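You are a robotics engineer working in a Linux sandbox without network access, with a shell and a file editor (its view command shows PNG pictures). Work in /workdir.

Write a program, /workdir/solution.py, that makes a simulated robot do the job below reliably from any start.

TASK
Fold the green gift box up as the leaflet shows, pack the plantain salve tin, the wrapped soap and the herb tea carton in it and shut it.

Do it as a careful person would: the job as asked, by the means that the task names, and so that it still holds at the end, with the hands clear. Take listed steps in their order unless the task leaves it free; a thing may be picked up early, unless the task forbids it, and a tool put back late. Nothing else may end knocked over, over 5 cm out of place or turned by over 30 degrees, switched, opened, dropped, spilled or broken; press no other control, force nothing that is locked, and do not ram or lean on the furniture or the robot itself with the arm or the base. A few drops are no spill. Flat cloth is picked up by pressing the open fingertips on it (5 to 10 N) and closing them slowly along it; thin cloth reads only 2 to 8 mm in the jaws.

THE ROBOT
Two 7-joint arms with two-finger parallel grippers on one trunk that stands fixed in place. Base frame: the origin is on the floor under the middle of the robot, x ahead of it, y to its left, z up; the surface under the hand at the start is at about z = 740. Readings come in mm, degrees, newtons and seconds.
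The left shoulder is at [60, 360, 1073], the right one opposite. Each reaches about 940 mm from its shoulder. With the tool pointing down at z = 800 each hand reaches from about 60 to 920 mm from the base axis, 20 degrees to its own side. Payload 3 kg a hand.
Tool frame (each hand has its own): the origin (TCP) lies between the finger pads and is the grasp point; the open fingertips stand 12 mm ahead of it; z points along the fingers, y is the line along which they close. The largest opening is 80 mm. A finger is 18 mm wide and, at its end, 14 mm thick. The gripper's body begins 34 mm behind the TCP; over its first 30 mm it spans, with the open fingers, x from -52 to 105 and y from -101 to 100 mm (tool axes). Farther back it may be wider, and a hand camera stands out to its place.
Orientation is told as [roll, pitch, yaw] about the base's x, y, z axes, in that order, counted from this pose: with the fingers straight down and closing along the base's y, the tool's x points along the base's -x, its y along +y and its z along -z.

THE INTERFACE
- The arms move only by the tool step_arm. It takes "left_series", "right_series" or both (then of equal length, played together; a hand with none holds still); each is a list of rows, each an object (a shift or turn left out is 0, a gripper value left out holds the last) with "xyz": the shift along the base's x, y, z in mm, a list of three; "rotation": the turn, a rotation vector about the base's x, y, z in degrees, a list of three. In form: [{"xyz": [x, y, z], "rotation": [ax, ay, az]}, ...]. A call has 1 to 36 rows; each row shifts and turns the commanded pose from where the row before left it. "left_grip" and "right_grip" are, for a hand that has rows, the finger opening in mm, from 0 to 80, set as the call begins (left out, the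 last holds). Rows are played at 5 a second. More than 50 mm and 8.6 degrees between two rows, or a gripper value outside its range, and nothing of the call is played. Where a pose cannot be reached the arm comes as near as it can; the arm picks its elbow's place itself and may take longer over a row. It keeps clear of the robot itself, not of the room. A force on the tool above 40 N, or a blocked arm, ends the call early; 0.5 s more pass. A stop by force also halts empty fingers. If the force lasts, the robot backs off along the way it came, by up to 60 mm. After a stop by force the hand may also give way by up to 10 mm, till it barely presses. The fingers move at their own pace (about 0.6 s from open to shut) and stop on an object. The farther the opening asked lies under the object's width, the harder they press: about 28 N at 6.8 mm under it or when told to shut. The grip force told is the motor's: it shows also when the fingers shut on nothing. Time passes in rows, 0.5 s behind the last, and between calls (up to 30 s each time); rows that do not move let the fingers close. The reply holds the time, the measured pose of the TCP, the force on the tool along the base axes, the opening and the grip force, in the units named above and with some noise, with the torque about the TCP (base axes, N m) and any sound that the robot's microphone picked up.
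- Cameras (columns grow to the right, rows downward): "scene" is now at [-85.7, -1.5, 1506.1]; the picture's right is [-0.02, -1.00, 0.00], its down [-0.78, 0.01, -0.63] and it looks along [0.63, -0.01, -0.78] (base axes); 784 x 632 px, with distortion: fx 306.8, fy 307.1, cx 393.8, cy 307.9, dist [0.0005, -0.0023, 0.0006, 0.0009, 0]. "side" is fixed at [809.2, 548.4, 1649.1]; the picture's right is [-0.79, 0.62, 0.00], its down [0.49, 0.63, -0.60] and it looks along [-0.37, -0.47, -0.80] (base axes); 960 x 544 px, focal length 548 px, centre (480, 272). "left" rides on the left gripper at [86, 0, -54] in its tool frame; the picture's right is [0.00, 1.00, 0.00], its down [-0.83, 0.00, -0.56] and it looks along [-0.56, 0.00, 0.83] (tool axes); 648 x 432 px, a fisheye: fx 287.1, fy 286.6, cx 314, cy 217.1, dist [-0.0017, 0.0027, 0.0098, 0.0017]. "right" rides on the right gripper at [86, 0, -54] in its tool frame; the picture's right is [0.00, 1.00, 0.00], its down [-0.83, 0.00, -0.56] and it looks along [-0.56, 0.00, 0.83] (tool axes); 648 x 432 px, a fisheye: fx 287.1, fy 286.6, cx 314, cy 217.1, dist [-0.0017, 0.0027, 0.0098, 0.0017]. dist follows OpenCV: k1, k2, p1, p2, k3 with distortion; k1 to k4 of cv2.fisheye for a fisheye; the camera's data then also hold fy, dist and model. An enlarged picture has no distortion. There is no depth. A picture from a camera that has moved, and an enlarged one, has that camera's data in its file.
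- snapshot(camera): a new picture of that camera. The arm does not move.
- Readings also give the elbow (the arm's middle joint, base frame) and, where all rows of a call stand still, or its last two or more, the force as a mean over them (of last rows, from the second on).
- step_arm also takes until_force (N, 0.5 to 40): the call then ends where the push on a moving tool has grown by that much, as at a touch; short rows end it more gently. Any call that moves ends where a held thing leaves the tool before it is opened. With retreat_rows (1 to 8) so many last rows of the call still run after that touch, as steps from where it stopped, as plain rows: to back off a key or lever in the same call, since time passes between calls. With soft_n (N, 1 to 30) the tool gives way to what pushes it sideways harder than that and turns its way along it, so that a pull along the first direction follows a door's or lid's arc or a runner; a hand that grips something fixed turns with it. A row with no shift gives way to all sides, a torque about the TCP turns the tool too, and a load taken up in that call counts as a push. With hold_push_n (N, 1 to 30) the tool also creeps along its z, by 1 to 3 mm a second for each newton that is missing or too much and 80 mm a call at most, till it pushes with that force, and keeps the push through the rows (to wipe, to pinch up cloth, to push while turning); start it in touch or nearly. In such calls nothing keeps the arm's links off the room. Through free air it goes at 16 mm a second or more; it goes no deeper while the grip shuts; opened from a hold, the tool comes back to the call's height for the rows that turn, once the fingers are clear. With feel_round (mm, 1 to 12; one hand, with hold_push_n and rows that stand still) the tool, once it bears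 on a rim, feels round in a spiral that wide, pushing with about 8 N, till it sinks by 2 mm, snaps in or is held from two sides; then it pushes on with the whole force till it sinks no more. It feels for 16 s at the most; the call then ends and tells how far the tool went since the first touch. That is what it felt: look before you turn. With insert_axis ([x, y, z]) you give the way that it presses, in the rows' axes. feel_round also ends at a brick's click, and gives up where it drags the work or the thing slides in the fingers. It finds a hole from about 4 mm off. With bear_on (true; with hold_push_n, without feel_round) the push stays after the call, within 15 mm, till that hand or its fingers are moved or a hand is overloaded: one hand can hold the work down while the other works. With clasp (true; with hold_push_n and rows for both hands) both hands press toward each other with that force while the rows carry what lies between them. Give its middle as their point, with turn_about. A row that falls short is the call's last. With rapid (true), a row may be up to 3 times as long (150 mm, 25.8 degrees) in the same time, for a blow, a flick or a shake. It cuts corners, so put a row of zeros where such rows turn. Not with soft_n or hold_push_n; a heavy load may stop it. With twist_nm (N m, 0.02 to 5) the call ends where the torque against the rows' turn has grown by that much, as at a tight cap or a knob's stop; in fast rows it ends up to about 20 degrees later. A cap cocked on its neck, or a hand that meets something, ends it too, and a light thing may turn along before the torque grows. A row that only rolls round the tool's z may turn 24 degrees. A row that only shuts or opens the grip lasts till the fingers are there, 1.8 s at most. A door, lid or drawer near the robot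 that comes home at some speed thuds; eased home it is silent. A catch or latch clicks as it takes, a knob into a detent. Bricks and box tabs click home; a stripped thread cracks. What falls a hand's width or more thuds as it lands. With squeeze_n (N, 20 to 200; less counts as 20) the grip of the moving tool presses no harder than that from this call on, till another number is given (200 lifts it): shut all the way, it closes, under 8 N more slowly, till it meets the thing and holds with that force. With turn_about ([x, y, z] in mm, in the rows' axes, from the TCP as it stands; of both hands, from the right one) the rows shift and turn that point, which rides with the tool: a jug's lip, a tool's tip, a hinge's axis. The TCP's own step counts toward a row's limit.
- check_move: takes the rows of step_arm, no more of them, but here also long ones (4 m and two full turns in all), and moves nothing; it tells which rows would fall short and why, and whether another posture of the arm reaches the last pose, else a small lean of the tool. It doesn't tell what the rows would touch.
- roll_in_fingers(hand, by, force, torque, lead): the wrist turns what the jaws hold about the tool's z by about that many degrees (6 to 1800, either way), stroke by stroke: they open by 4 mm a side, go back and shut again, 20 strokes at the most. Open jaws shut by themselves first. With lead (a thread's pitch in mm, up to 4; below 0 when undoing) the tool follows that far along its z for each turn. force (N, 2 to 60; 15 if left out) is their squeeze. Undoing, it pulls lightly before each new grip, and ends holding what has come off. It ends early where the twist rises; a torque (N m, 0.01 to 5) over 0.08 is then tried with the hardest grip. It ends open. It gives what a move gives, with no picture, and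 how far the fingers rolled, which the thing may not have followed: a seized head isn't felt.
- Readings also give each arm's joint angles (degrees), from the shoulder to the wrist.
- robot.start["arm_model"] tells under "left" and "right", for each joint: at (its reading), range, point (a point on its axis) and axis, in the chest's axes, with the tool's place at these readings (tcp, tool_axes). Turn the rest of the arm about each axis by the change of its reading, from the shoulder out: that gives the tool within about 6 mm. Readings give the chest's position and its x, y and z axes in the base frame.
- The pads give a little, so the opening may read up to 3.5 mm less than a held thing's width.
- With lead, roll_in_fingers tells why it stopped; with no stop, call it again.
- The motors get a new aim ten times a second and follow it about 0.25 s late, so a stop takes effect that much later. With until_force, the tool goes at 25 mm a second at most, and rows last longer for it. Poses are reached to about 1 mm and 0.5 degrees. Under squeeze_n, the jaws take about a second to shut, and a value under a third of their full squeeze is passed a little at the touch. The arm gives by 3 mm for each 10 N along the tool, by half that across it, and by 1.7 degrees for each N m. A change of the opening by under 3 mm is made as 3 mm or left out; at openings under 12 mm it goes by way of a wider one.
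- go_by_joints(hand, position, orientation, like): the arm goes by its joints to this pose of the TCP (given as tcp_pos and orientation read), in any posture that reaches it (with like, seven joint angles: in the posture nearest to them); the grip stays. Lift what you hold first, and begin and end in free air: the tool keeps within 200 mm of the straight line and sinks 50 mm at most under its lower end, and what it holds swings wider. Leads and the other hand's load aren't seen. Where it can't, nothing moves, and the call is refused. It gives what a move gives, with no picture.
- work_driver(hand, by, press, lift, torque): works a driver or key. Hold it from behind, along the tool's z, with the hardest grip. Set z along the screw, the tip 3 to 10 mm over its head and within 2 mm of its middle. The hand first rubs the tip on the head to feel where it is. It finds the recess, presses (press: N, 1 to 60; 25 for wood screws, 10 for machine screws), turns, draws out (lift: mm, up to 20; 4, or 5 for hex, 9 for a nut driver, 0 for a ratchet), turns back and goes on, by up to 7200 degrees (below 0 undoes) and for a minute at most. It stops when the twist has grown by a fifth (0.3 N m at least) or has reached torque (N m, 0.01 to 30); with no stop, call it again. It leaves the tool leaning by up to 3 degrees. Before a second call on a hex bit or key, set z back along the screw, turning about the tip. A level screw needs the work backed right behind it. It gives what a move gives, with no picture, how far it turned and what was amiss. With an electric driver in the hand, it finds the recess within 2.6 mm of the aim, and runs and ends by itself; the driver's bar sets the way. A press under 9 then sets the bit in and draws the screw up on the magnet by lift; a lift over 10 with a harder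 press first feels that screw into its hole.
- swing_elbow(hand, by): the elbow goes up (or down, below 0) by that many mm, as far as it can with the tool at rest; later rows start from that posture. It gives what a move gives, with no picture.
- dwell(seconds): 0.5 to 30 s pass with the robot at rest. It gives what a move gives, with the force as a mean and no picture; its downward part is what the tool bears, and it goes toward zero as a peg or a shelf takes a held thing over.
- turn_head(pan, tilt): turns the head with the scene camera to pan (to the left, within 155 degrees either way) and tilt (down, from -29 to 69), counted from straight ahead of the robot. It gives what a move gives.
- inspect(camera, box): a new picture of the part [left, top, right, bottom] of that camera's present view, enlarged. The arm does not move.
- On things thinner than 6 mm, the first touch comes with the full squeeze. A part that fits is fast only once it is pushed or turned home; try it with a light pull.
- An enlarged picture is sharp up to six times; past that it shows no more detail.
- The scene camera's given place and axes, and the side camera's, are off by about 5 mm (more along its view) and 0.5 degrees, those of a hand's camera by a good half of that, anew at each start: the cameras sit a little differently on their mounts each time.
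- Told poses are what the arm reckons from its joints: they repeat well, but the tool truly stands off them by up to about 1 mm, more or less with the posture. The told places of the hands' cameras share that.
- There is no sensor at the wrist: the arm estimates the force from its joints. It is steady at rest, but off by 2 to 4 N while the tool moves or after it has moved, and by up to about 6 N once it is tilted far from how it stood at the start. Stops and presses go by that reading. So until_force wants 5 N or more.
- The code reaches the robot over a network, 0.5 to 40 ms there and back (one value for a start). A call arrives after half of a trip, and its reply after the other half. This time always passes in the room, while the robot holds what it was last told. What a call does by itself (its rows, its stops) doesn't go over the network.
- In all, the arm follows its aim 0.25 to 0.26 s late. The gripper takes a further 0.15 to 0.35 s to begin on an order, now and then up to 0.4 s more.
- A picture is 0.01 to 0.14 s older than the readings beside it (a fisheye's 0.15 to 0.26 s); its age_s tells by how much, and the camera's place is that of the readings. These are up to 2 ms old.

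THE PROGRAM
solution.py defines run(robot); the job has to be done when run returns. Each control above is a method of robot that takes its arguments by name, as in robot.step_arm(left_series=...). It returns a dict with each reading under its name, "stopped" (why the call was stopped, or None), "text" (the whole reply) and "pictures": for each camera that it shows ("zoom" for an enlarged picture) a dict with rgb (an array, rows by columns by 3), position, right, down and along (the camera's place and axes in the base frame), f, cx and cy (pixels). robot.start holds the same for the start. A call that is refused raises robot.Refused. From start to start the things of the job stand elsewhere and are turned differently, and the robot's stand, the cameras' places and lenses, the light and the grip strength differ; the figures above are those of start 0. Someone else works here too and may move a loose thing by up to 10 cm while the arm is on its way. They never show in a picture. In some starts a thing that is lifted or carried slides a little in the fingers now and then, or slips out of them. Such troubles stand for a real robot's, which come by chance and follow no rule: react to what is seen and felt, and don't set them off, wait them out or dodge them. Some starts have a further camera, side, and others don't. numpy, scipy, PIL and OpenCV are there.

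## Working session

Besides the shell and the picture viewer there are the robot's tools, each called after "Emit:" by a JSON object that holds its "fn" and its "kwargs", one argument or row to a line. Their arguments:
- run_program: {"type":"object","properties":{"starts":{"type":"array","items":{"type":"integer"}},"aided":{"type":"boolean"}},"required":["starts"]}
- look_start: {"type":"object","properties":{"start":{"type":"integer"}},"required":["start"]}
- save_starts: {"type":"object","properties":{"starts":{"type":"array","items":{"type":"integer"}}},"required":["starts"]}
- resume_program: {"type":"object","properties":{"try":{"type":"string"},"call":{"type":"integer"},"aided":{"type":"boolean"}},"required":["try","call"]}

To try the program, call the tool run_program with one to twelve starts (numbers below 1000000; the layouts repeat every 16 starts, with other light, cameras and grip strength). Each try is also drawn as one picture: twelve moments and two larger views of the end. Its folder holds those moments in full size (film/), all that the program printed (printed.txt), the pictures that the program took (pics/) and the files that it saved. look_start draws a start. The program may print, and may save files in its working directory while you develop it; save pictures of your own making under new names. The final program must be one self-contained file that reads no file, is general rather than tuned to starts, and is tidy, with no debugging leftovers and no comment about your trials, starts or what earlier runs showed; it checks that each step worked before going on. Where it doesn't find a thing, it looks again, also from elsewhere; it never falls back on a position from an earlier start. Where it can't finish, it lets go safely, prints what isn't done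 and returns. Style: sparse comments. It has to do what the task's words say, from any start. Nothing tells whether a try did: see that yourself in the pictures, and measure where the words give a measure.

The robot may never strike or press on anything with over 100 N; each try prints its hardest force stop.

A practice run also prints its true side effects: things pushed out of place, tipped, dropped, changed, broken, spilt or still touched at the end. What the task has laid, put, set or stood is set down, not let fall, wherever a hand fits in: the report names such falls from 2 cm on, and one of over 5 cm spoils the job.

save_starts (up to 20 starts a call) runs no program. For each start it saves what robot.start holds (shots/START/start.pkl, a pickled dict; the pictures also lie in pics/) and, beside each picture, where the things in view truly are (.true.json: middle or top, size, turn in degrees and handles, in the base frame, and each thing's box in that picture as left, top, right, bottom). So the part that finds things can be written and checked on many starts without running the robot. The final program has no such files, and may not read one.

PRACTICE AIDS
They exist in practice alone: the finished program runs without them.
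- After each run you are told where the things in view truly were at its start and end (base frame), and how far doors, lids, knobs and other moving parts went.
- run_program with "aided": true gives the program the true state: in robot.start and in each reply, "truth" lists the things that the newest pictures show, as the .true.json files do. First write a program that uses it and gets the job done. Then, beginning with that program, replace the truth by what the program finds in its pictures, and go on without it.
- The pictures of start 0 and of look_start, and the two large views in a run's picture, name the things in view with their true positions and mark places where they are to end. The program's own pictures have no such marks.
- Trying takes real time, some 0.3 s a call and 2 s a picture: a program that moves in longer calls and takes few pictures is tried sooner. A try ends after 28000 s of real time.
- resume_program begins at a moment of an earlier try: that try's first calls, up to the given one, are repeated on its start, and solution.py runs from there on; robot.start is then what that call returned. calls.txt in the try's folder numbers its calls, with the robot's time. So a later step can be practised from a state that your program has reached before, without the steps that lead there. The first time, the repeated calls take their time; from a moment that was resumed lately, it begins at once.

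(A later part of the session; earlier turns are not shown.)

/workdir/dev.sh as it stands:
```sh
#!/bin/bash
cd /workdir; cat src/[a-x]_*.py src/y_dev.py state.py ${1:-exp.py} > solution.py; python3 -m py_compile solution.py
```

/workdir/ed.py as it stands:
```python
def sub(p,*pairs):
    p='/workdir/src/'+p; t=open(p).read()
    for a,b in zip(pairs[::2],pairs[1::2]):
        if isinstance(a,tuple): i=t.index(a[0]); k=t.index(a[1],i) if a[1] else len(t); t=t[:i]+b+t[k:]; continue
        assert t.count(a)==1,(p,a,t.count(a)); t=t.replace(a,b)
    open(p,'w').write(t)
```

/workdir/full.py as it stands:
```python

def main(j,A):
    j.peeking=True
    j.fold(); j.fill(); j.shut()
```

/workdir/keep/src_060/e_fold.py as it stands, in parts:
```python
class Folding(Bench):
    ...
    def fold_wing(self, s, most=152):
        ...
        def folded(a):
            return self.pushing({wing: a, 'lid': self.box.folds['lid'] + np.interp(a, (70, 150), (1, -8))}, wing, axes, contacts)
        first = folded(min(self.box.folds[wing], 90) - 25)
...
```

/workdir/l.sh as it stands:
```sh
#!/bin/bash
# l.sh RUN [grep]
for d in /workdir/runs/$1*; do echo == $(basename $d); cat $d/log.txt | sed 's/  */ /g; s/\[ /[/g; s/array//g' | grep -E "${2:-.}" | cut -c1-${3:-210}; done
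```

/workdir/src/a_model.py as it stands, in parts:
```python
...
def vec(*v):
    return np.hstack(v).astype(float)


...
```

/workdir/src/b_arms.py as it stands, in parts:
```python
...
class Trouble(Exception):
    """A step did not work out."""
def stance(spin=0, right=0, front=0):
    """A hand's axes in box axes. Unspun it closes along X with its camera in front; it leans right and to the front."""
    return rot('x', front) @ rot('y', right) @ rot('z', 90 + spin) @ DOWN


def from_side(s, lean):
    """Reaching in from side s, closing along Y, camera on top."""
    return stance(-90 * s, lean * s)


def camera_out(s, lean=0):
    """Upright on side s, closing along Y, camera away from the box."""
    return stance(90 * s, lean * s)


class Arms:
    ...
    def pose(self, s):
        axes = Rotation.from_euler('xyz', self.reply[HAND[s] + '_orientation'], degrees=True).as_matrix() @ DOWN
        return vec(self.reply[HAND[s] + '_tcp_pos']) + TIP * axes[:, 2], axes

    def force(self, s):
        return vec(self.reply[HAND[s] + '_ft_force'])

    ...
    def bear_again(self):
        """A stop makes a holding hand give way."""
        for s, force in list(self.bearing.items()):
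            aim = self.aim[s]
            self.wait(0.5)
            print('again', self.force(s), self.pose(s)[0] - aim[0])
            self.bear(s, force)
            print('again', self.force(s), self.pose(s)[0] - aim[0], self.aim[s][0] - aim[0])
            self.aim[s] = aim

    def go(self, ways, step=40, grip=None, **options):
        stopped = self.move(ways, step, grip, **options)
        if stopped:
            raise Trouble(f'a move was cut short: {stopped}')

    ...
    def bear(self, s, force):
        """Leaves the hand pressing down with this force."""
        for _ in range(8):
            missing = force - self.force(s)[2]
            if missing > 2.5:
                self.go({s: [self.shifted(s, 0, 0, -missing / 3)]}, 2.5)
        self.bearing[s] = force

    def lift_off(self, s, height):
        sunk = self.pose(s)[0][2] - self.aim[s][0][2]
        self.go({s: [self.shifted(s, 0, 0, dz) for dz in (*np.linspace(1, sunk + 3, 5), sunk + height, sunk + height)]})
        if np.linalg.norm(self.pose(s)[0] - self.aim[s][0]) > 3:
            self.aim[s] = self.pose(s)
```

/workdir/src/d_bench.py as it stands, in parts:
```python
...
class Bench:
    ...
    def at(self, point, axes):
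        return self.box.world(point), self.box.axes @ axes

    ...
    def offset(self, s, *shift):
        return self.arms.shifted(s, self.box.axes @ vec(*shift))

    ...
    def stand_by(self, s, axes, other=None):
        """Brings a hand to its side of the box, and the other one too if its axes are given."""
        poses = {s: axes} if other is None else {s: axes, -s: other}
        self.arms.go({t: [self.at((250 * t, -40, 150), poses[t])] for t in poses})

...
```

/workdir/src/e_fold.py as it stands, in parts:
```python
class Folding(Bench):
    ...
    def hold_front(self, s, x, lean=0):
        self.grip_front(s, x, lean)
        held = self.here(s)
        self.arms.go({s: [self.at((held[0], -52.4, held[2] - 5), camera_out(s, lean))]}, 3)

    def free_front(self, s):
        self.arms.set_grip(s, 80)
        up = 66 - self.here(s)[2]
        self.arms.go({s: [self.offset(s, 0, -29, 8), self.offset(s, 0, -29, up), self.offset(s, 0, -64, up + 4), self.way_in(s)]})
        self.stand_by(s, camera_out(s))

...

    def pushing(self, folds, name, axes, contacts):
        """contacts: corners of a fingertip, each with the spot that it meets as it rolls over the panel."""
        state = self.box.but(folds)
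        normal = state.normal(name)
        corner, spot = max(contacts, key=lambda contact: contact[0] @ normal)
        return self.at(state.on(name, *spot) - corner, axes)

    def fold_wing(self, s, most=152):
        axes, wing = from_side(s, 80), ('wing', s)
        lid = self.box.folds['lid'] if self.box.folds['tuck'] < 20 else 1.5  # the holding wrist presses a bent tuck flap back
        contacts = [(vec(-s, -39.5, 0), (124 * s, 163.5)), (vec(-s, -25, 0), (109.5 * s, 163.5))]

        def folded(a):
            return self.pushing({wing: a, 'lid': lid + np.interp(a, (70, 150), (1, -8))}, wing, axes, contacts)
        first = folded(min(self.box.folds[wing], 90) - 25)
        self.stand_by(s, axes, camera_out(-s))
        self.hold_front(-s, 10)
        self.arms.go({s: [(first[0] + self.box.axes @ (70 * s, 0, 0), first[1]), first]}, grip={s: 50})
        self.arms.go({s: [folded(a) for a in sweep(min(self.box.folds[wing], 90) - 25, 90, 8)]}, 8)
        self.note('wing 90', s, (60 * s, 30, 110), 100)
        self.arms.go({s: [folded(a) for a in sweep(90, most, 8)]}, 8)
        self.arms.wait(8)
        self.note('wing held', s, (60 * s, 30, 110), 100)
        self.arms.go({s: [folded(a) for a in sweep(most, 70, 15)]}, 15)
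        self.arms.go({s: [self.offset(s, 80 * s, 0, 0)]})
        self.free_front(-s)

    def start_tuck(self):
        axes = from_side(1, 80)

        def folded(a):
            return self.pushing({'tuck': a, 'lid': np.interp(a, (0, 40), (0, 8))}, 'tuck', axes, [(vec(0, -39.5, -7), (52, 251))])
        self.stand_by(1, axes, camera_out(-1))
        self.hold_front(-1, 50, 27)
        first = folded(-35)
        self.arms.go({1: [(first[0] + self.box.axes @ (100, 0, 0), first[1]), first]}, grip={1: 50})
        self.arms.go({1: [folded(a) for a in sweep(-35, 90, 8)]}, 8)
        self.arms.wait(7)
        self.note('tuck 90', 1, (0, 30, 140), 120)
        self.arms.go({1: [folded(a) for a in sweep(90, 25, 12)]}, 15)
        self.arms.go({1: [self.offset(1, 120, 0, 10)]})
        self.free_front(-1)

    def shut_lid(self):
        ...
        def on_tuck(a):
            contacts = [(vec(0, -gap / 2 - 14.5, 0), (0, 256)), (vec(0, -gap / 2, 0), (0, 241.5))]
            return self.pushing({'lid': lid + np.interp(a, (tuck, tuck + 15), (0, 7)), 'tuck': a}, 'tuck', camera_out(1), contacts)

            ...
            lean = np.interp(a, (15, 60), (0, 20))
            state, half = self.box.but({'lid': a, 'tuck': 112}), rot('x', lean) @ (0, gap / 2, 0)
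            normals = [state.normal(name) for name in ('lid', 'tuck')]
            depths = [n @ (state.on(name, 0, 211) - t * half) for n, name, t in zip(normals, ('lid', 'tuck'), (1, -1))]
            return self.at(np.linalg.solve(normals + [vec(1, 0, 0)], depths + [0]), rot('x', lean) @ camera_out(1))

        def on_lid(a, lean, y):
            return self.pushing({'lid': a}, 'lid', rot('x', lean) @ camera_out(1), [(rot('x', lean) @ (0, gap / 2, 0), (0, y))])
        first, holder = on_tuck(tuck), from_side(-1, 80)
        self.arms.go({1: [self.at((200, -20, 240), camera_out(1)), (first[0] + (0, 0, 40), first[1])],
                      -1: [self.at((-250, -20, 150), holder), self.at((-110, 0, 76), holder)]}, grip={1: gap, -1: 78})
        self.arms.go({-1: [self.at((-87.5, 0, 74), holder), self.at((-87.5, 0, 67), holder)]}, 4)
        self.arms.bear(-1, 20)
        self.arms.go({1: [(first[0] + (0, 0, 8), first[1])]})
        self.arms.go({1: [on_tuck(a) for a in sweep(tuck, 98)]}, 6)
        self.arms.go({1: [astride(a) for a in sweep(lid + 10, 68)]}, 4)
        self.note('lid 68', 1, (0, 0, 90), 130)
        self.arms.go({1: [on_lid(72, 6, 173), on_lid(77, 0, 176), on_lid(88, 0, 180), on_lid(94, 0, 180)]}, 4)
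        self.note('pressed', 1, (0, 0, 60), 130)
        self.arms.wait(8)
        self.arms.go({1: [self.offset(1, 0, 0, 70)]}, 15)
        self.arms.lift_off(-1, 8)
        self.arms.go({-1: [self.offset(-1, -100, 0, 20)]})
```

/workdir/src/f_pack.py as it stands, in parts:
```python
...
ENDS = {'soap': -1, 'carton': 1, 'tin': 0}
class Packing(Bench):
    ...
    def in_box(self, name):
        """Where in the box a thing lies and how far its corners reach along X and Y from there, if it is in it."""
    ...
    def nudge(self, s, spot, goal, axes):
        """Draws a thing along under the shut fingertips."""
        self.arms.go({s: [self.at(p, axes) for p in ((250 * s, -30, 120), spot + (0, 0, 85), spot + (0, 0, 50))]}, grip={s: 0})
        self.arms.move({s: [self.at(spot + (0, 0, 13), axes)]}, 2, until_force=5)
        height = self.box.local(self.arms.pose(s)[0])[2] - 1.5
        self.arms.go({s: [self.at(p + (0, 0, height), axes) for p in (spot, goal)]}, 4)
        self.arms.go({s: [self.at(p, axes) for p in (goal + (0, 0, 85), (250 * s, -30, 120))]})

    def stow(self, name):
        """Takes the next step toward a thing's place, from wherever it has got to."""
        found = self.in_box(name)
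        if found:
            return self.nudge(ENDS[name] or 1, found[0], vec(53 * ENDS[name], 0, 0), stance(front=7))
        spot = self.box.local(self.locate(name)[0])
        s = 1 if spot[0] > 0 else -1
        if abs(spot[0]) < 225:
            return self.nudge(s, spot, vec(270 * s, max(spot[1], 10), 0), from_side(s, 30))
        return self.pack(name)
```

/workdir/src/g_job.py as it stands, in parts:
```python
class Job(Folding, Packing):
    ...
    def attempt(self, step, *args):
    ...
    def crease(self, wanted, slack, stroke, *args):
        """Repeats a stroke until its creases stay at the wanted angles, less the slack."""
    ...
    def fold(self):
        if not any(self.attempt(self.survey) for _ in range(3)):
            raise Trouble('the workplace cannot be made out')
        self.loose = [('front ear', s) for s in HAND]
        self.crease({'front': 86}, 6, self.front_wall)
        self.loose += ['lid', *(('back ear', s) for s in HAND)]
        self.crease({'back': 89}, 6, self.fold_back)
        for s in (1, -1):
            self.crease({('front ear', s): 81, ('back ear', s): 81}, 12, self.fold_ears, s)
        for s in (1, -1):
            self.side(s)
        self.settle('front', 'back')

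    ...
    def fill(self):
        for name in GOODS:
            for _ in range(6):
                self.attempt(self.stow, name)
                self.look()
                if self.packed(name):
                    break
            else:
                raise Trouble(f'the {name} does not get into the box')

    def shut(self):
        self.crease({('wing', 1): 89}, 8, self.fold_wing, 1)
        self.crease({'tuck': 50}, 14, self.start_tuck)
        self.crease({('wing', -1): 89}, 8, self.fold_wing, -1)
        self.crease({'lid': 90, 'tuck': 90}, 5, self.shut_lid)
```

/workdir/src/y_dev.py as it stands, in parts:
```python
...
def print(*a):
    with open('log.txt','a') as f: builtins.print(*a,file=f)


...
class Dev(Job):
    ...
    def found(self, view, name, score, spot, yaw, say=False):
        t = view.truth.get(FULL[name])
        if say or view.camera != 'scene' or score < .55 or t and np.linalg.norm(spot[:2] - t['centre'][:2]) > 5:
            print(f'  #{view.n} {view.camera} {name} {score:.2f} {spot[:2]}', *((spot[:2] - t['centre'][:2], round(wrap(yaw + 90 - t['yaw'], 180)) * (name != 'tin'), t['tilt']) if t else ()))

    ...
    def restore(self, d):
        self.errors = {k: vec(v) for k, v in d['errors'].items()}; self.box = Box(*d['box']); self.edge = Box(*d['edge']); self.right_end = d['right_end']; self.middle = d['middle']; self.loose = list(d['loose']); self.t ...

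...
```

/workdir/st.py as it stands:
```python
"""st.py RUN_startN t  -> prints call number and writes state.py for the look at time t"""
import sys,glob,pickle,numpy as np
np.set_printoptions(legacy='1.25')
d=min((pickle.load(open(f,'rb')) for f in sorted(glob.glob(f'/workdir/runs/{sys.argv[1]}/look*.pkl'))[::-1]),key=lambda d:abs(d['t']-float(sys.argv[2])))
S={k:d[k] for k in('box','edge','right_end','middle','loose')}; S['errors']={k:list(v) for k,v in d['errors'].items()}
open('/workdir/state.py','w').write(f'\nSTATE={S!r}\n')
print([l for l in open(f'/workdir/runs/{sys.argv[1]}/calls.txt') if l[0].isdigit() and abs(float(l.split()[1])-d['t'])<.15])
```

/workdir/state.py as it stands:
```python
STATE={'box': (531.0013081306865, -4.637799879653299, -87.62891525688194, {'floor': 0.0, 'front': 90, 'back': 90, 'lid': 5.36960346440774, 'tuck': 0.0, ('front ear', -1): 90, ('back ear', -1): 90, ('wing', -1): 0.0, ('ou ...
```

```bash
cd /workdir && python3 mont.py v/a.png 3 560 $(ls runs/065_start3/pics/*zoom.png | sed -n '29p;41p;44p'); python3 - <<'E'
import sys; sys.path.insert(0,'/workdir')
from ed import sub
sub('e_fold.py',
"    def pushing(self, folds",'''    def hold_side(self, s, y=-10, gap=56):
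        """Holds the box down by the top of a side wall, with the hand out of the lid's way."""
        self.arms.go({s: [self.at((115 * s, y, 76), from_side(s, 80))]}, grip={s: gap})
        self.arms.go({s: [self.at((87.5 * s, y, z), from_side(s, 80)) for z in (74, 67)]}, 4)
        self.arms.bear(s, 22)

    def free_side(self, s):
        self.arms.lift_off(s, 8)
        self.arms.go({s: [self.offset(s, 100 * s, 0, 10)]})

    def pushing(self, folds''',
("        lid = self.box.folds['lid'] if","        contacts = [(vec(-s"),"",
"'lid': lid + np.interp(a, (70, 150)","'lid': self.box.folds['lid'] + np.interp(a, (70, 150)",
"""        self.stand_by(s, axes, camera_out(-s))
        self.hold_front(-s, 10)
""","""        self.stand_by(s, axes, from_side(-s, 80))
        self.hold_side(-s)
""",
"""        self.arms.go({s: [self.offset(s, 80 * s, 0, 0)]})
        self.free_front(-s)""","""        self.arms.go({s: [self.offset(s, 80 * s, 0, 0)]})
        self.free_side(-s)""",
"""        self.stand_by(1, axes, camera_out(-1))
        self.hold_front(-1, 50, 27)
""","""        self.stand_by(1, axes, from_side(-1, 80))
        self.hold_side(-1, 0, 78)
""",
"""120, 0, 10)]})
        self.free_front(-1)""","""120, 0, 10)]})
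        self.free_side(-1)""",
("        first, holder = on_tuck","        self.arms.go({1: [(first[0] + (0, 0, 8)"),"""        first = on_tuck(tuck)
        self.stand_by(1, camera_out(1), from_side(-1, 80))
        self.hold_side(-1, 0, 78)
        self.arms.go({1: [self.at((200, -20, 240), camera_out(1)), (first[0] + (0, 0, 40), first[1])]}, grip={1: gap})
""",
"""        self.arms.lift_off(-1, 8)
        self.arms.go({-1: [self.offset(-1, -100, 0, 20)]})
""","        self.free_side(-1)\n",
"[self.at((115 * s, y, 76), from_side(s, 80))]","[self.at((x * s, y, 76), from_side(s, 80)) for x in (170, 115)]")
sub('g_job.py',"""        self.crease({('wing', 1): 89}, 8, self.fold_wing, 1)
        self.crease({'tuck': 50}, 14, self.start_tuck)
        self.crease({('wing', -1): 89}, 8, self.fold_wing, -1)
""","""        for s in (1, -1):
            self.crease({('wing', s): 89}, 6, self.fold_wing, s)
        self.crease({'tuck': 50}, 14, self.start_tuck)
""",
"""            for _ in range(6):
                self.attempt(self.stow""","""            for _ in range(5):
                self.attempt(self.stow""",
"""            else:
                raise Trouble(f'the {name} does not get""","""            if not self.in_box(name):
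                raise Trouble(f'the {name} does not get""")
sub('f_pack.py',"""            return self.nudge(ENDS[name] or 1, found[0], vec(53 * ENDS[name], 0, 0), stance(front=7))""",
"""            spot = found[0]
            return self.nudge(ENDS[name] or 1, spot, spot + np.clip((53 * ENDS[name], 0, 0) - spot, -25, 25), stance(front=7))""",
"vec(270 * s,","vec(320 * s,")
sub('b_arms.py',"            print('again', self.force(s), self.pose(s)[0] - aim[0])\n","","            print('again', self.force(s), self.pose(s)[0] - aim[0], self.aim[s][0] - aim[0])\n","")
E
python3 st.py 065_start3 923.6
cat > exp.py <<'E'

def main(j,A):
    j.restore(STATE); j.peeking=True
    j.shut()
E
./dev.sh
```

```text
['582 923.6 s go_by_joints\n', '583 923.6 s inspect\n']
```

View /workdir/v/a.png

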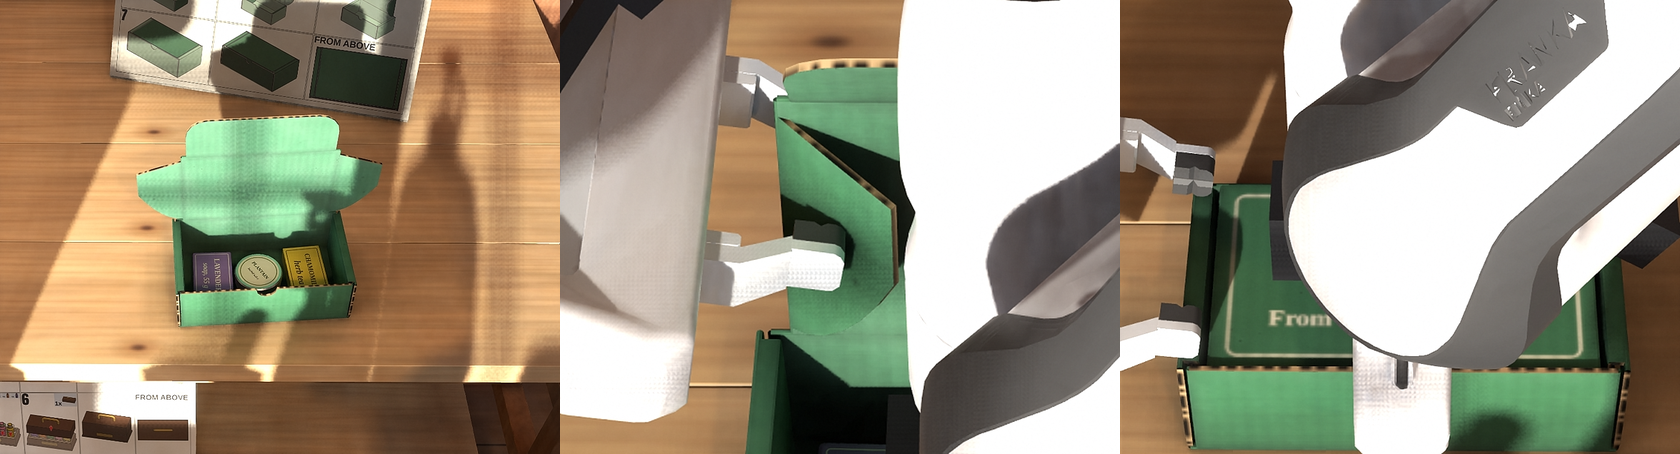

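Emit:
{"fn": "resume_program", "kwargs": {
  "try": "065_start3",
  "call": 583,
  "aided": true
}}

```text
start 3: the program ran to its end; ended at 1168 s after 123 calls; force stops 3, the hardest at 40 N; side effects: none; picture: runs/066_start3/film.png
truly, at the start (base frame, mm): green gift box middle [644.0, 37.0, 741.0], turned 161.0 degrees; plantain salve tin middle [717.0, 247.0, 749.0], turned -151.0 degrees; green gift box inside top [643.0, 34.0, 743.0], turned 161.0 degrees; wrapped soap middle [510.0, 221.0, 749.0], turned 127.0 degrees; herb tea carton middle [749.0, -297.0, 749.0], turned 168.0 degrees; green gift box tuck flap middle [567.0, -186.0, 741.0], turned to -0.0 degrees (shut 90.0, open 0.0); green gift box right front ear middle [564.0, 150.0, 741.0], turned to -0.0 degrees (shut 90.0, open 0.0); green gift box lid middle [592.0, -114.0, 741.0], turned to -0.0 degrees (shut 90.0, open 0.0); green gift box left lid wing middle [688.0, -149.0, 741.0], turned to 0.0 degrees (shut 90.0, open 0.0); green gift box right inner wall middle [470.0, 98.0, 741.0], turned to 0.0 degrees (shut 90.0, open 0.0); green gift box right wall top middle [499.0, 88.0, 741.0], turned to 0.0 degrees (shut 90.0, open 0.0); green gift box right outer wall middle [529.0, 78.0, 741.0], turned to -0.0 degrees (shut 90.0, open 0.0); green gift box right lid wing middle [494.0, -81.0, 741.0], turned to 0.0 degrees (shut 90.0, open 0.0); green gift box back wall middle [618.0, -39.0, 741.0], turned to -0.0 degrees (shut 90.0, open 0.0); green gift box left back ear middle [725.0, -75.0, 741.0], turned to 0.0 degrees (shut 90.0, open 0.0); green gift box front wall middle [671.0, 113.0, 741.0], turned to 0.0 degrees (shut 90.0, open 0.0)
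truly, at the end (base frame, mm): green gift box middle [520.0, 0.0, 742.0], turned -90.0 degrees; plantain salve tin middle [523.0, 1.0, 752.0], turned -152.0 degrees; green gift box inside top [524.0, -1.0, 743.0], turned -90.0 degrees; wrapped soap middle [521.0, 52.0, 752.0], turned 178.0 degrees; herb tea carton middle [517.0, -52.0, 753.0], turned -178.0 degrees; green gift box right lid wing middle [537.0, -83.0, 843.0], turned to 89.6 degrees (shut 90.0, open 0.0); green gift box left lid wing middle [538.0, 80.0, 843.0], turned to 93.0 degrees (shut 90.0, open 0.0); green gift box right wall top middle [519.0, -91.0, 798.0], turned to 94.0 degrees (shut 90.0, open 0.0); green gift box left wall top middle [520.0, 90.0, 798.0], turned to 94.9 degrees (shut 90.0, open 0.0); green gift box right outer wall middle [519.0, -94.0, 770.0], turned to 89.5 degrees (shut 90.0, open 0.0); green gift box left outer wall middle [520.0, 93.0, 770.0], turned to 89.6 degrees (shut 90.0, open 0.0); green gift box right inner wall middle [519.0, -87.0, 770.0], turned to 85.3 degrees (shut 90.0, open 0.0); green gift box left inner wall middle [520.0, 86.0, 770.0], turned to 85.1 degrees (shut 90.0, open 0.0); green gift box right back ear middle [548.0, -91.0, 768.0], turned to 89.5 degrees (shut 90.0, open 0.0); green gift box tuck flap middle [537.0, -1.0, 920.0], turned to 1.5 degrees (shut 90.0, open 0.0); green gift box lid middle [558.0, -1.0, 848.0], turned to 14.6 degrees (shut 90.0, open 0.0)
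truly, parts that move: green gift box tuck flap turns from 90 (shut) to 0 (open) degrees: -0 at the start, -0 to 2.3 on the way, 1.5 at the end; green gift box right front ear turns from 90 (shut) to 0 (open) degrees: -0 at the start, -0 to -0 on the way, -0 at the end; green gift box lid turns from 90 (shut) to 0 (open) degrees: -0 at the start, -0 to 29 on the way, 14.6 at the end; green gift box left lid wing turns from 90 (shut) to 0 (open) degrees: 0 at the start, -0.5 to 159.2 on the way, 93 at the end; green gift box right inner wall turns from 90 (shut) to 0 (open) degrees: 0 at the start, 0 to 91.3 on the way, 85.3 at the end; green gift box right wall top turns from 90 (shut) to 0 (open) degrees: 0 at the start, 0 to 95.1 on the way, 94 at the end; green gift box right outer wall turns from 90 (shut) to 0 (open) degrees: -0 at the start, -0 to 90 on the way, 89.5 at the end; green gift box right lid wing turns from 90 (shut) to 0 (open) degrees: 0 at the start, 0 to 155.6 on the way, 89.6 at the end
start_tuck does not leave the card folded ['shut:1222', 'crease:1163']
```

```bash
cd /workdir && ./l.sh 066 . 300 | sed 's/ soap\[.*//'
```

```text
== 066_start3
[943] wing 90: r p[84.6 46.9 110.8] e[0.1 -0.5 0.2] F[0.6 0.6 -2.9] g49.9 topL=95 wingR=88 outerL=90 innerL=85 beL=90 topR=88 beR=90 outerR=90 innerR=91 lid=6 box[0.2 -1. 3. ] yaw0.2 tilt1
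[954] wing held: r p[59.6 66.8 113.8] e[0.1 -0.3 0.3] F[0.2 -1.7 -3.7] g49.9 wingR=152 lid=2 box[-0.8 -0. 3. ] yaw0.2 tilt1
[965.7] #2 Box(520.7,-0.0,-89.9) sh0.91 [1.7 -0. 0.1] lid=3 topL=90/95 innerL=90/85 wingR=90/90
[984] wing 90: l p[-85. 47.4 111.5] e[-0.5 -0.5 0.5] F[-6. 2.4 -3.3] g50.0 topR=95 wingL=87 innerR=86 wingR=90 lid=5 box[-0. -1.7 2. ] yaw-0.1 tilt0
[995] wing held: l p[-60.1 67.3 114. ] e[-0.7 -0.2 0.4] F[-4.1 1.1 -2.8] g50.0 wingL=157 wingR=91 lid=1 box[1. -0.7 2. ] yaw-0.1 tilt1
[1008.7] #5 Box(521.3,-0.3,-90.1) sh0.93 [1.3 0.7 -0.1] lid=3 wingL=92/93 innerL=90/85 wingR=90/90 topR=90/95 innerR=90/85
[1035] tuck 90: r p[52.6 37. 162.1] e[0.6 -0.9 0.1] F[-2.6 1. -2. ] g49.7 wingL=93 wingR=90 tuck=2 lid=29 back=91 front=90 box[0.7 -1.3 1. ] yaw0.1 tilt0
[1049.1] #7 Box(521.0,-0.2,-90.2) sh0.94 [1. 0.8 -0.2] lid=15 tuck=2/2 wingL=93/93 topL=90/95 innerL=90/85 wingR=89/90 innerR=90/85
[1076] tuck 90: r p[52.6 37.4 162. ] e[0.6 -0.5 -0. ] F[-3.6 1.1 -1.1] g49.7 box[0.8 -1. 1. ] yaw0.2 tilt0
[1089.7] #9 Box(521.0,-0.2,-90.3) sh0.94 [1. 0.8 -0.3] lid=15 tuck=2/2 wingL=93/93 topL=90/95 innerL=90/85 wingR=89/90 innerR=90/85
[1116] tuck 90: r p[53. 37.5 162. ] e[1. -0.4 0. ] F[-2.4 0.9 -1.9] g49.7 box[0.8 -1. 1. ] yaw0.3 tilt0
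[1128.7] #11 Box(520.7,-0.2,-90.3) sh0.93 [0.7 0.8 -0.3] lid=15 tuck=1/2 wingL=93/93 topL=90/95 innerL=90/85 wingR=89/90 innerR=90/85
[1155] tuck 90: r p[52.9 38.1 161.7] e[0.9 0.1 -0.3] F[-1.5 1.6 -1.8] g49.7 box[0.8 -0.7 1. ] yaw0.3 tilt0
[1167.8] #13 Box(520.7,-0.2,-90.4) sh0.93 [0.7 -0.2 -0.4] lid=15 tuck=1/2 wingL=93/93 topL=90/95 innerL=90/85 wingR=89/90 innerR=90/85
start_tuck does not leave the card folded ['shut:1222', 'crease:1163']
[1168] fail: l p[-399.8 -44.1 239.4] e[0. -0.4 -0.6] F[0.3 0.6 -1.2] g77.9 q[-3 -15 -2 148 -1 47 -5]
[1168] fail: r p[399.8 -37.6 239.3] e[-0.4 0.1 -0.7] F[-0.3 0.4 -1.1] g49.9 q[-4 -15 -2 148 0 47 -5]
```

```bash
cd /workdir && python3 - <<'E'
import sys; sys.path.insert(0,'/workdir')
from ed import sub
sub('e_fold.py',
"""        self.stand_by(1, axes, from_side(-1, 80))
        self.hold_side(-1, 0, 78)
""","""        self.stand_by(1, axes, camera_out(-1))
        self.hold_front(-1, 50, 27)  # its body backs the lid
""",
"""120, 0, 10)]})
        self.free_side(-1)""","""120, 0, 10)]})
        self.free_front(-1)""")
sub('g_job.py',"""        for s in (1, -1):
            self.crease({('wing', s): 89}, 6, self.fold_wing, s)
        self.crease({'tuck': 50}, 14, self.start_tuck)
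""","""        self.crease({('wing', 1): 90}, 6, self.fold_wing, 1)
        self.crease({'tuck': 50}, 14, self.start_tuck)
        self.crease({('wing', -1): 90}, 6, self.fold_wing, -1)
""")
E
./dev.sh full.py; python3 dry.py "(335,-87.5,-49),(500,-90,0)" 2>&1 | grep -v -E 'shift|edge hit' | cut -c1-200; cp -r src keep/src_066
```

```text
== 335 -87.5 -49
== 500 -90 0
```

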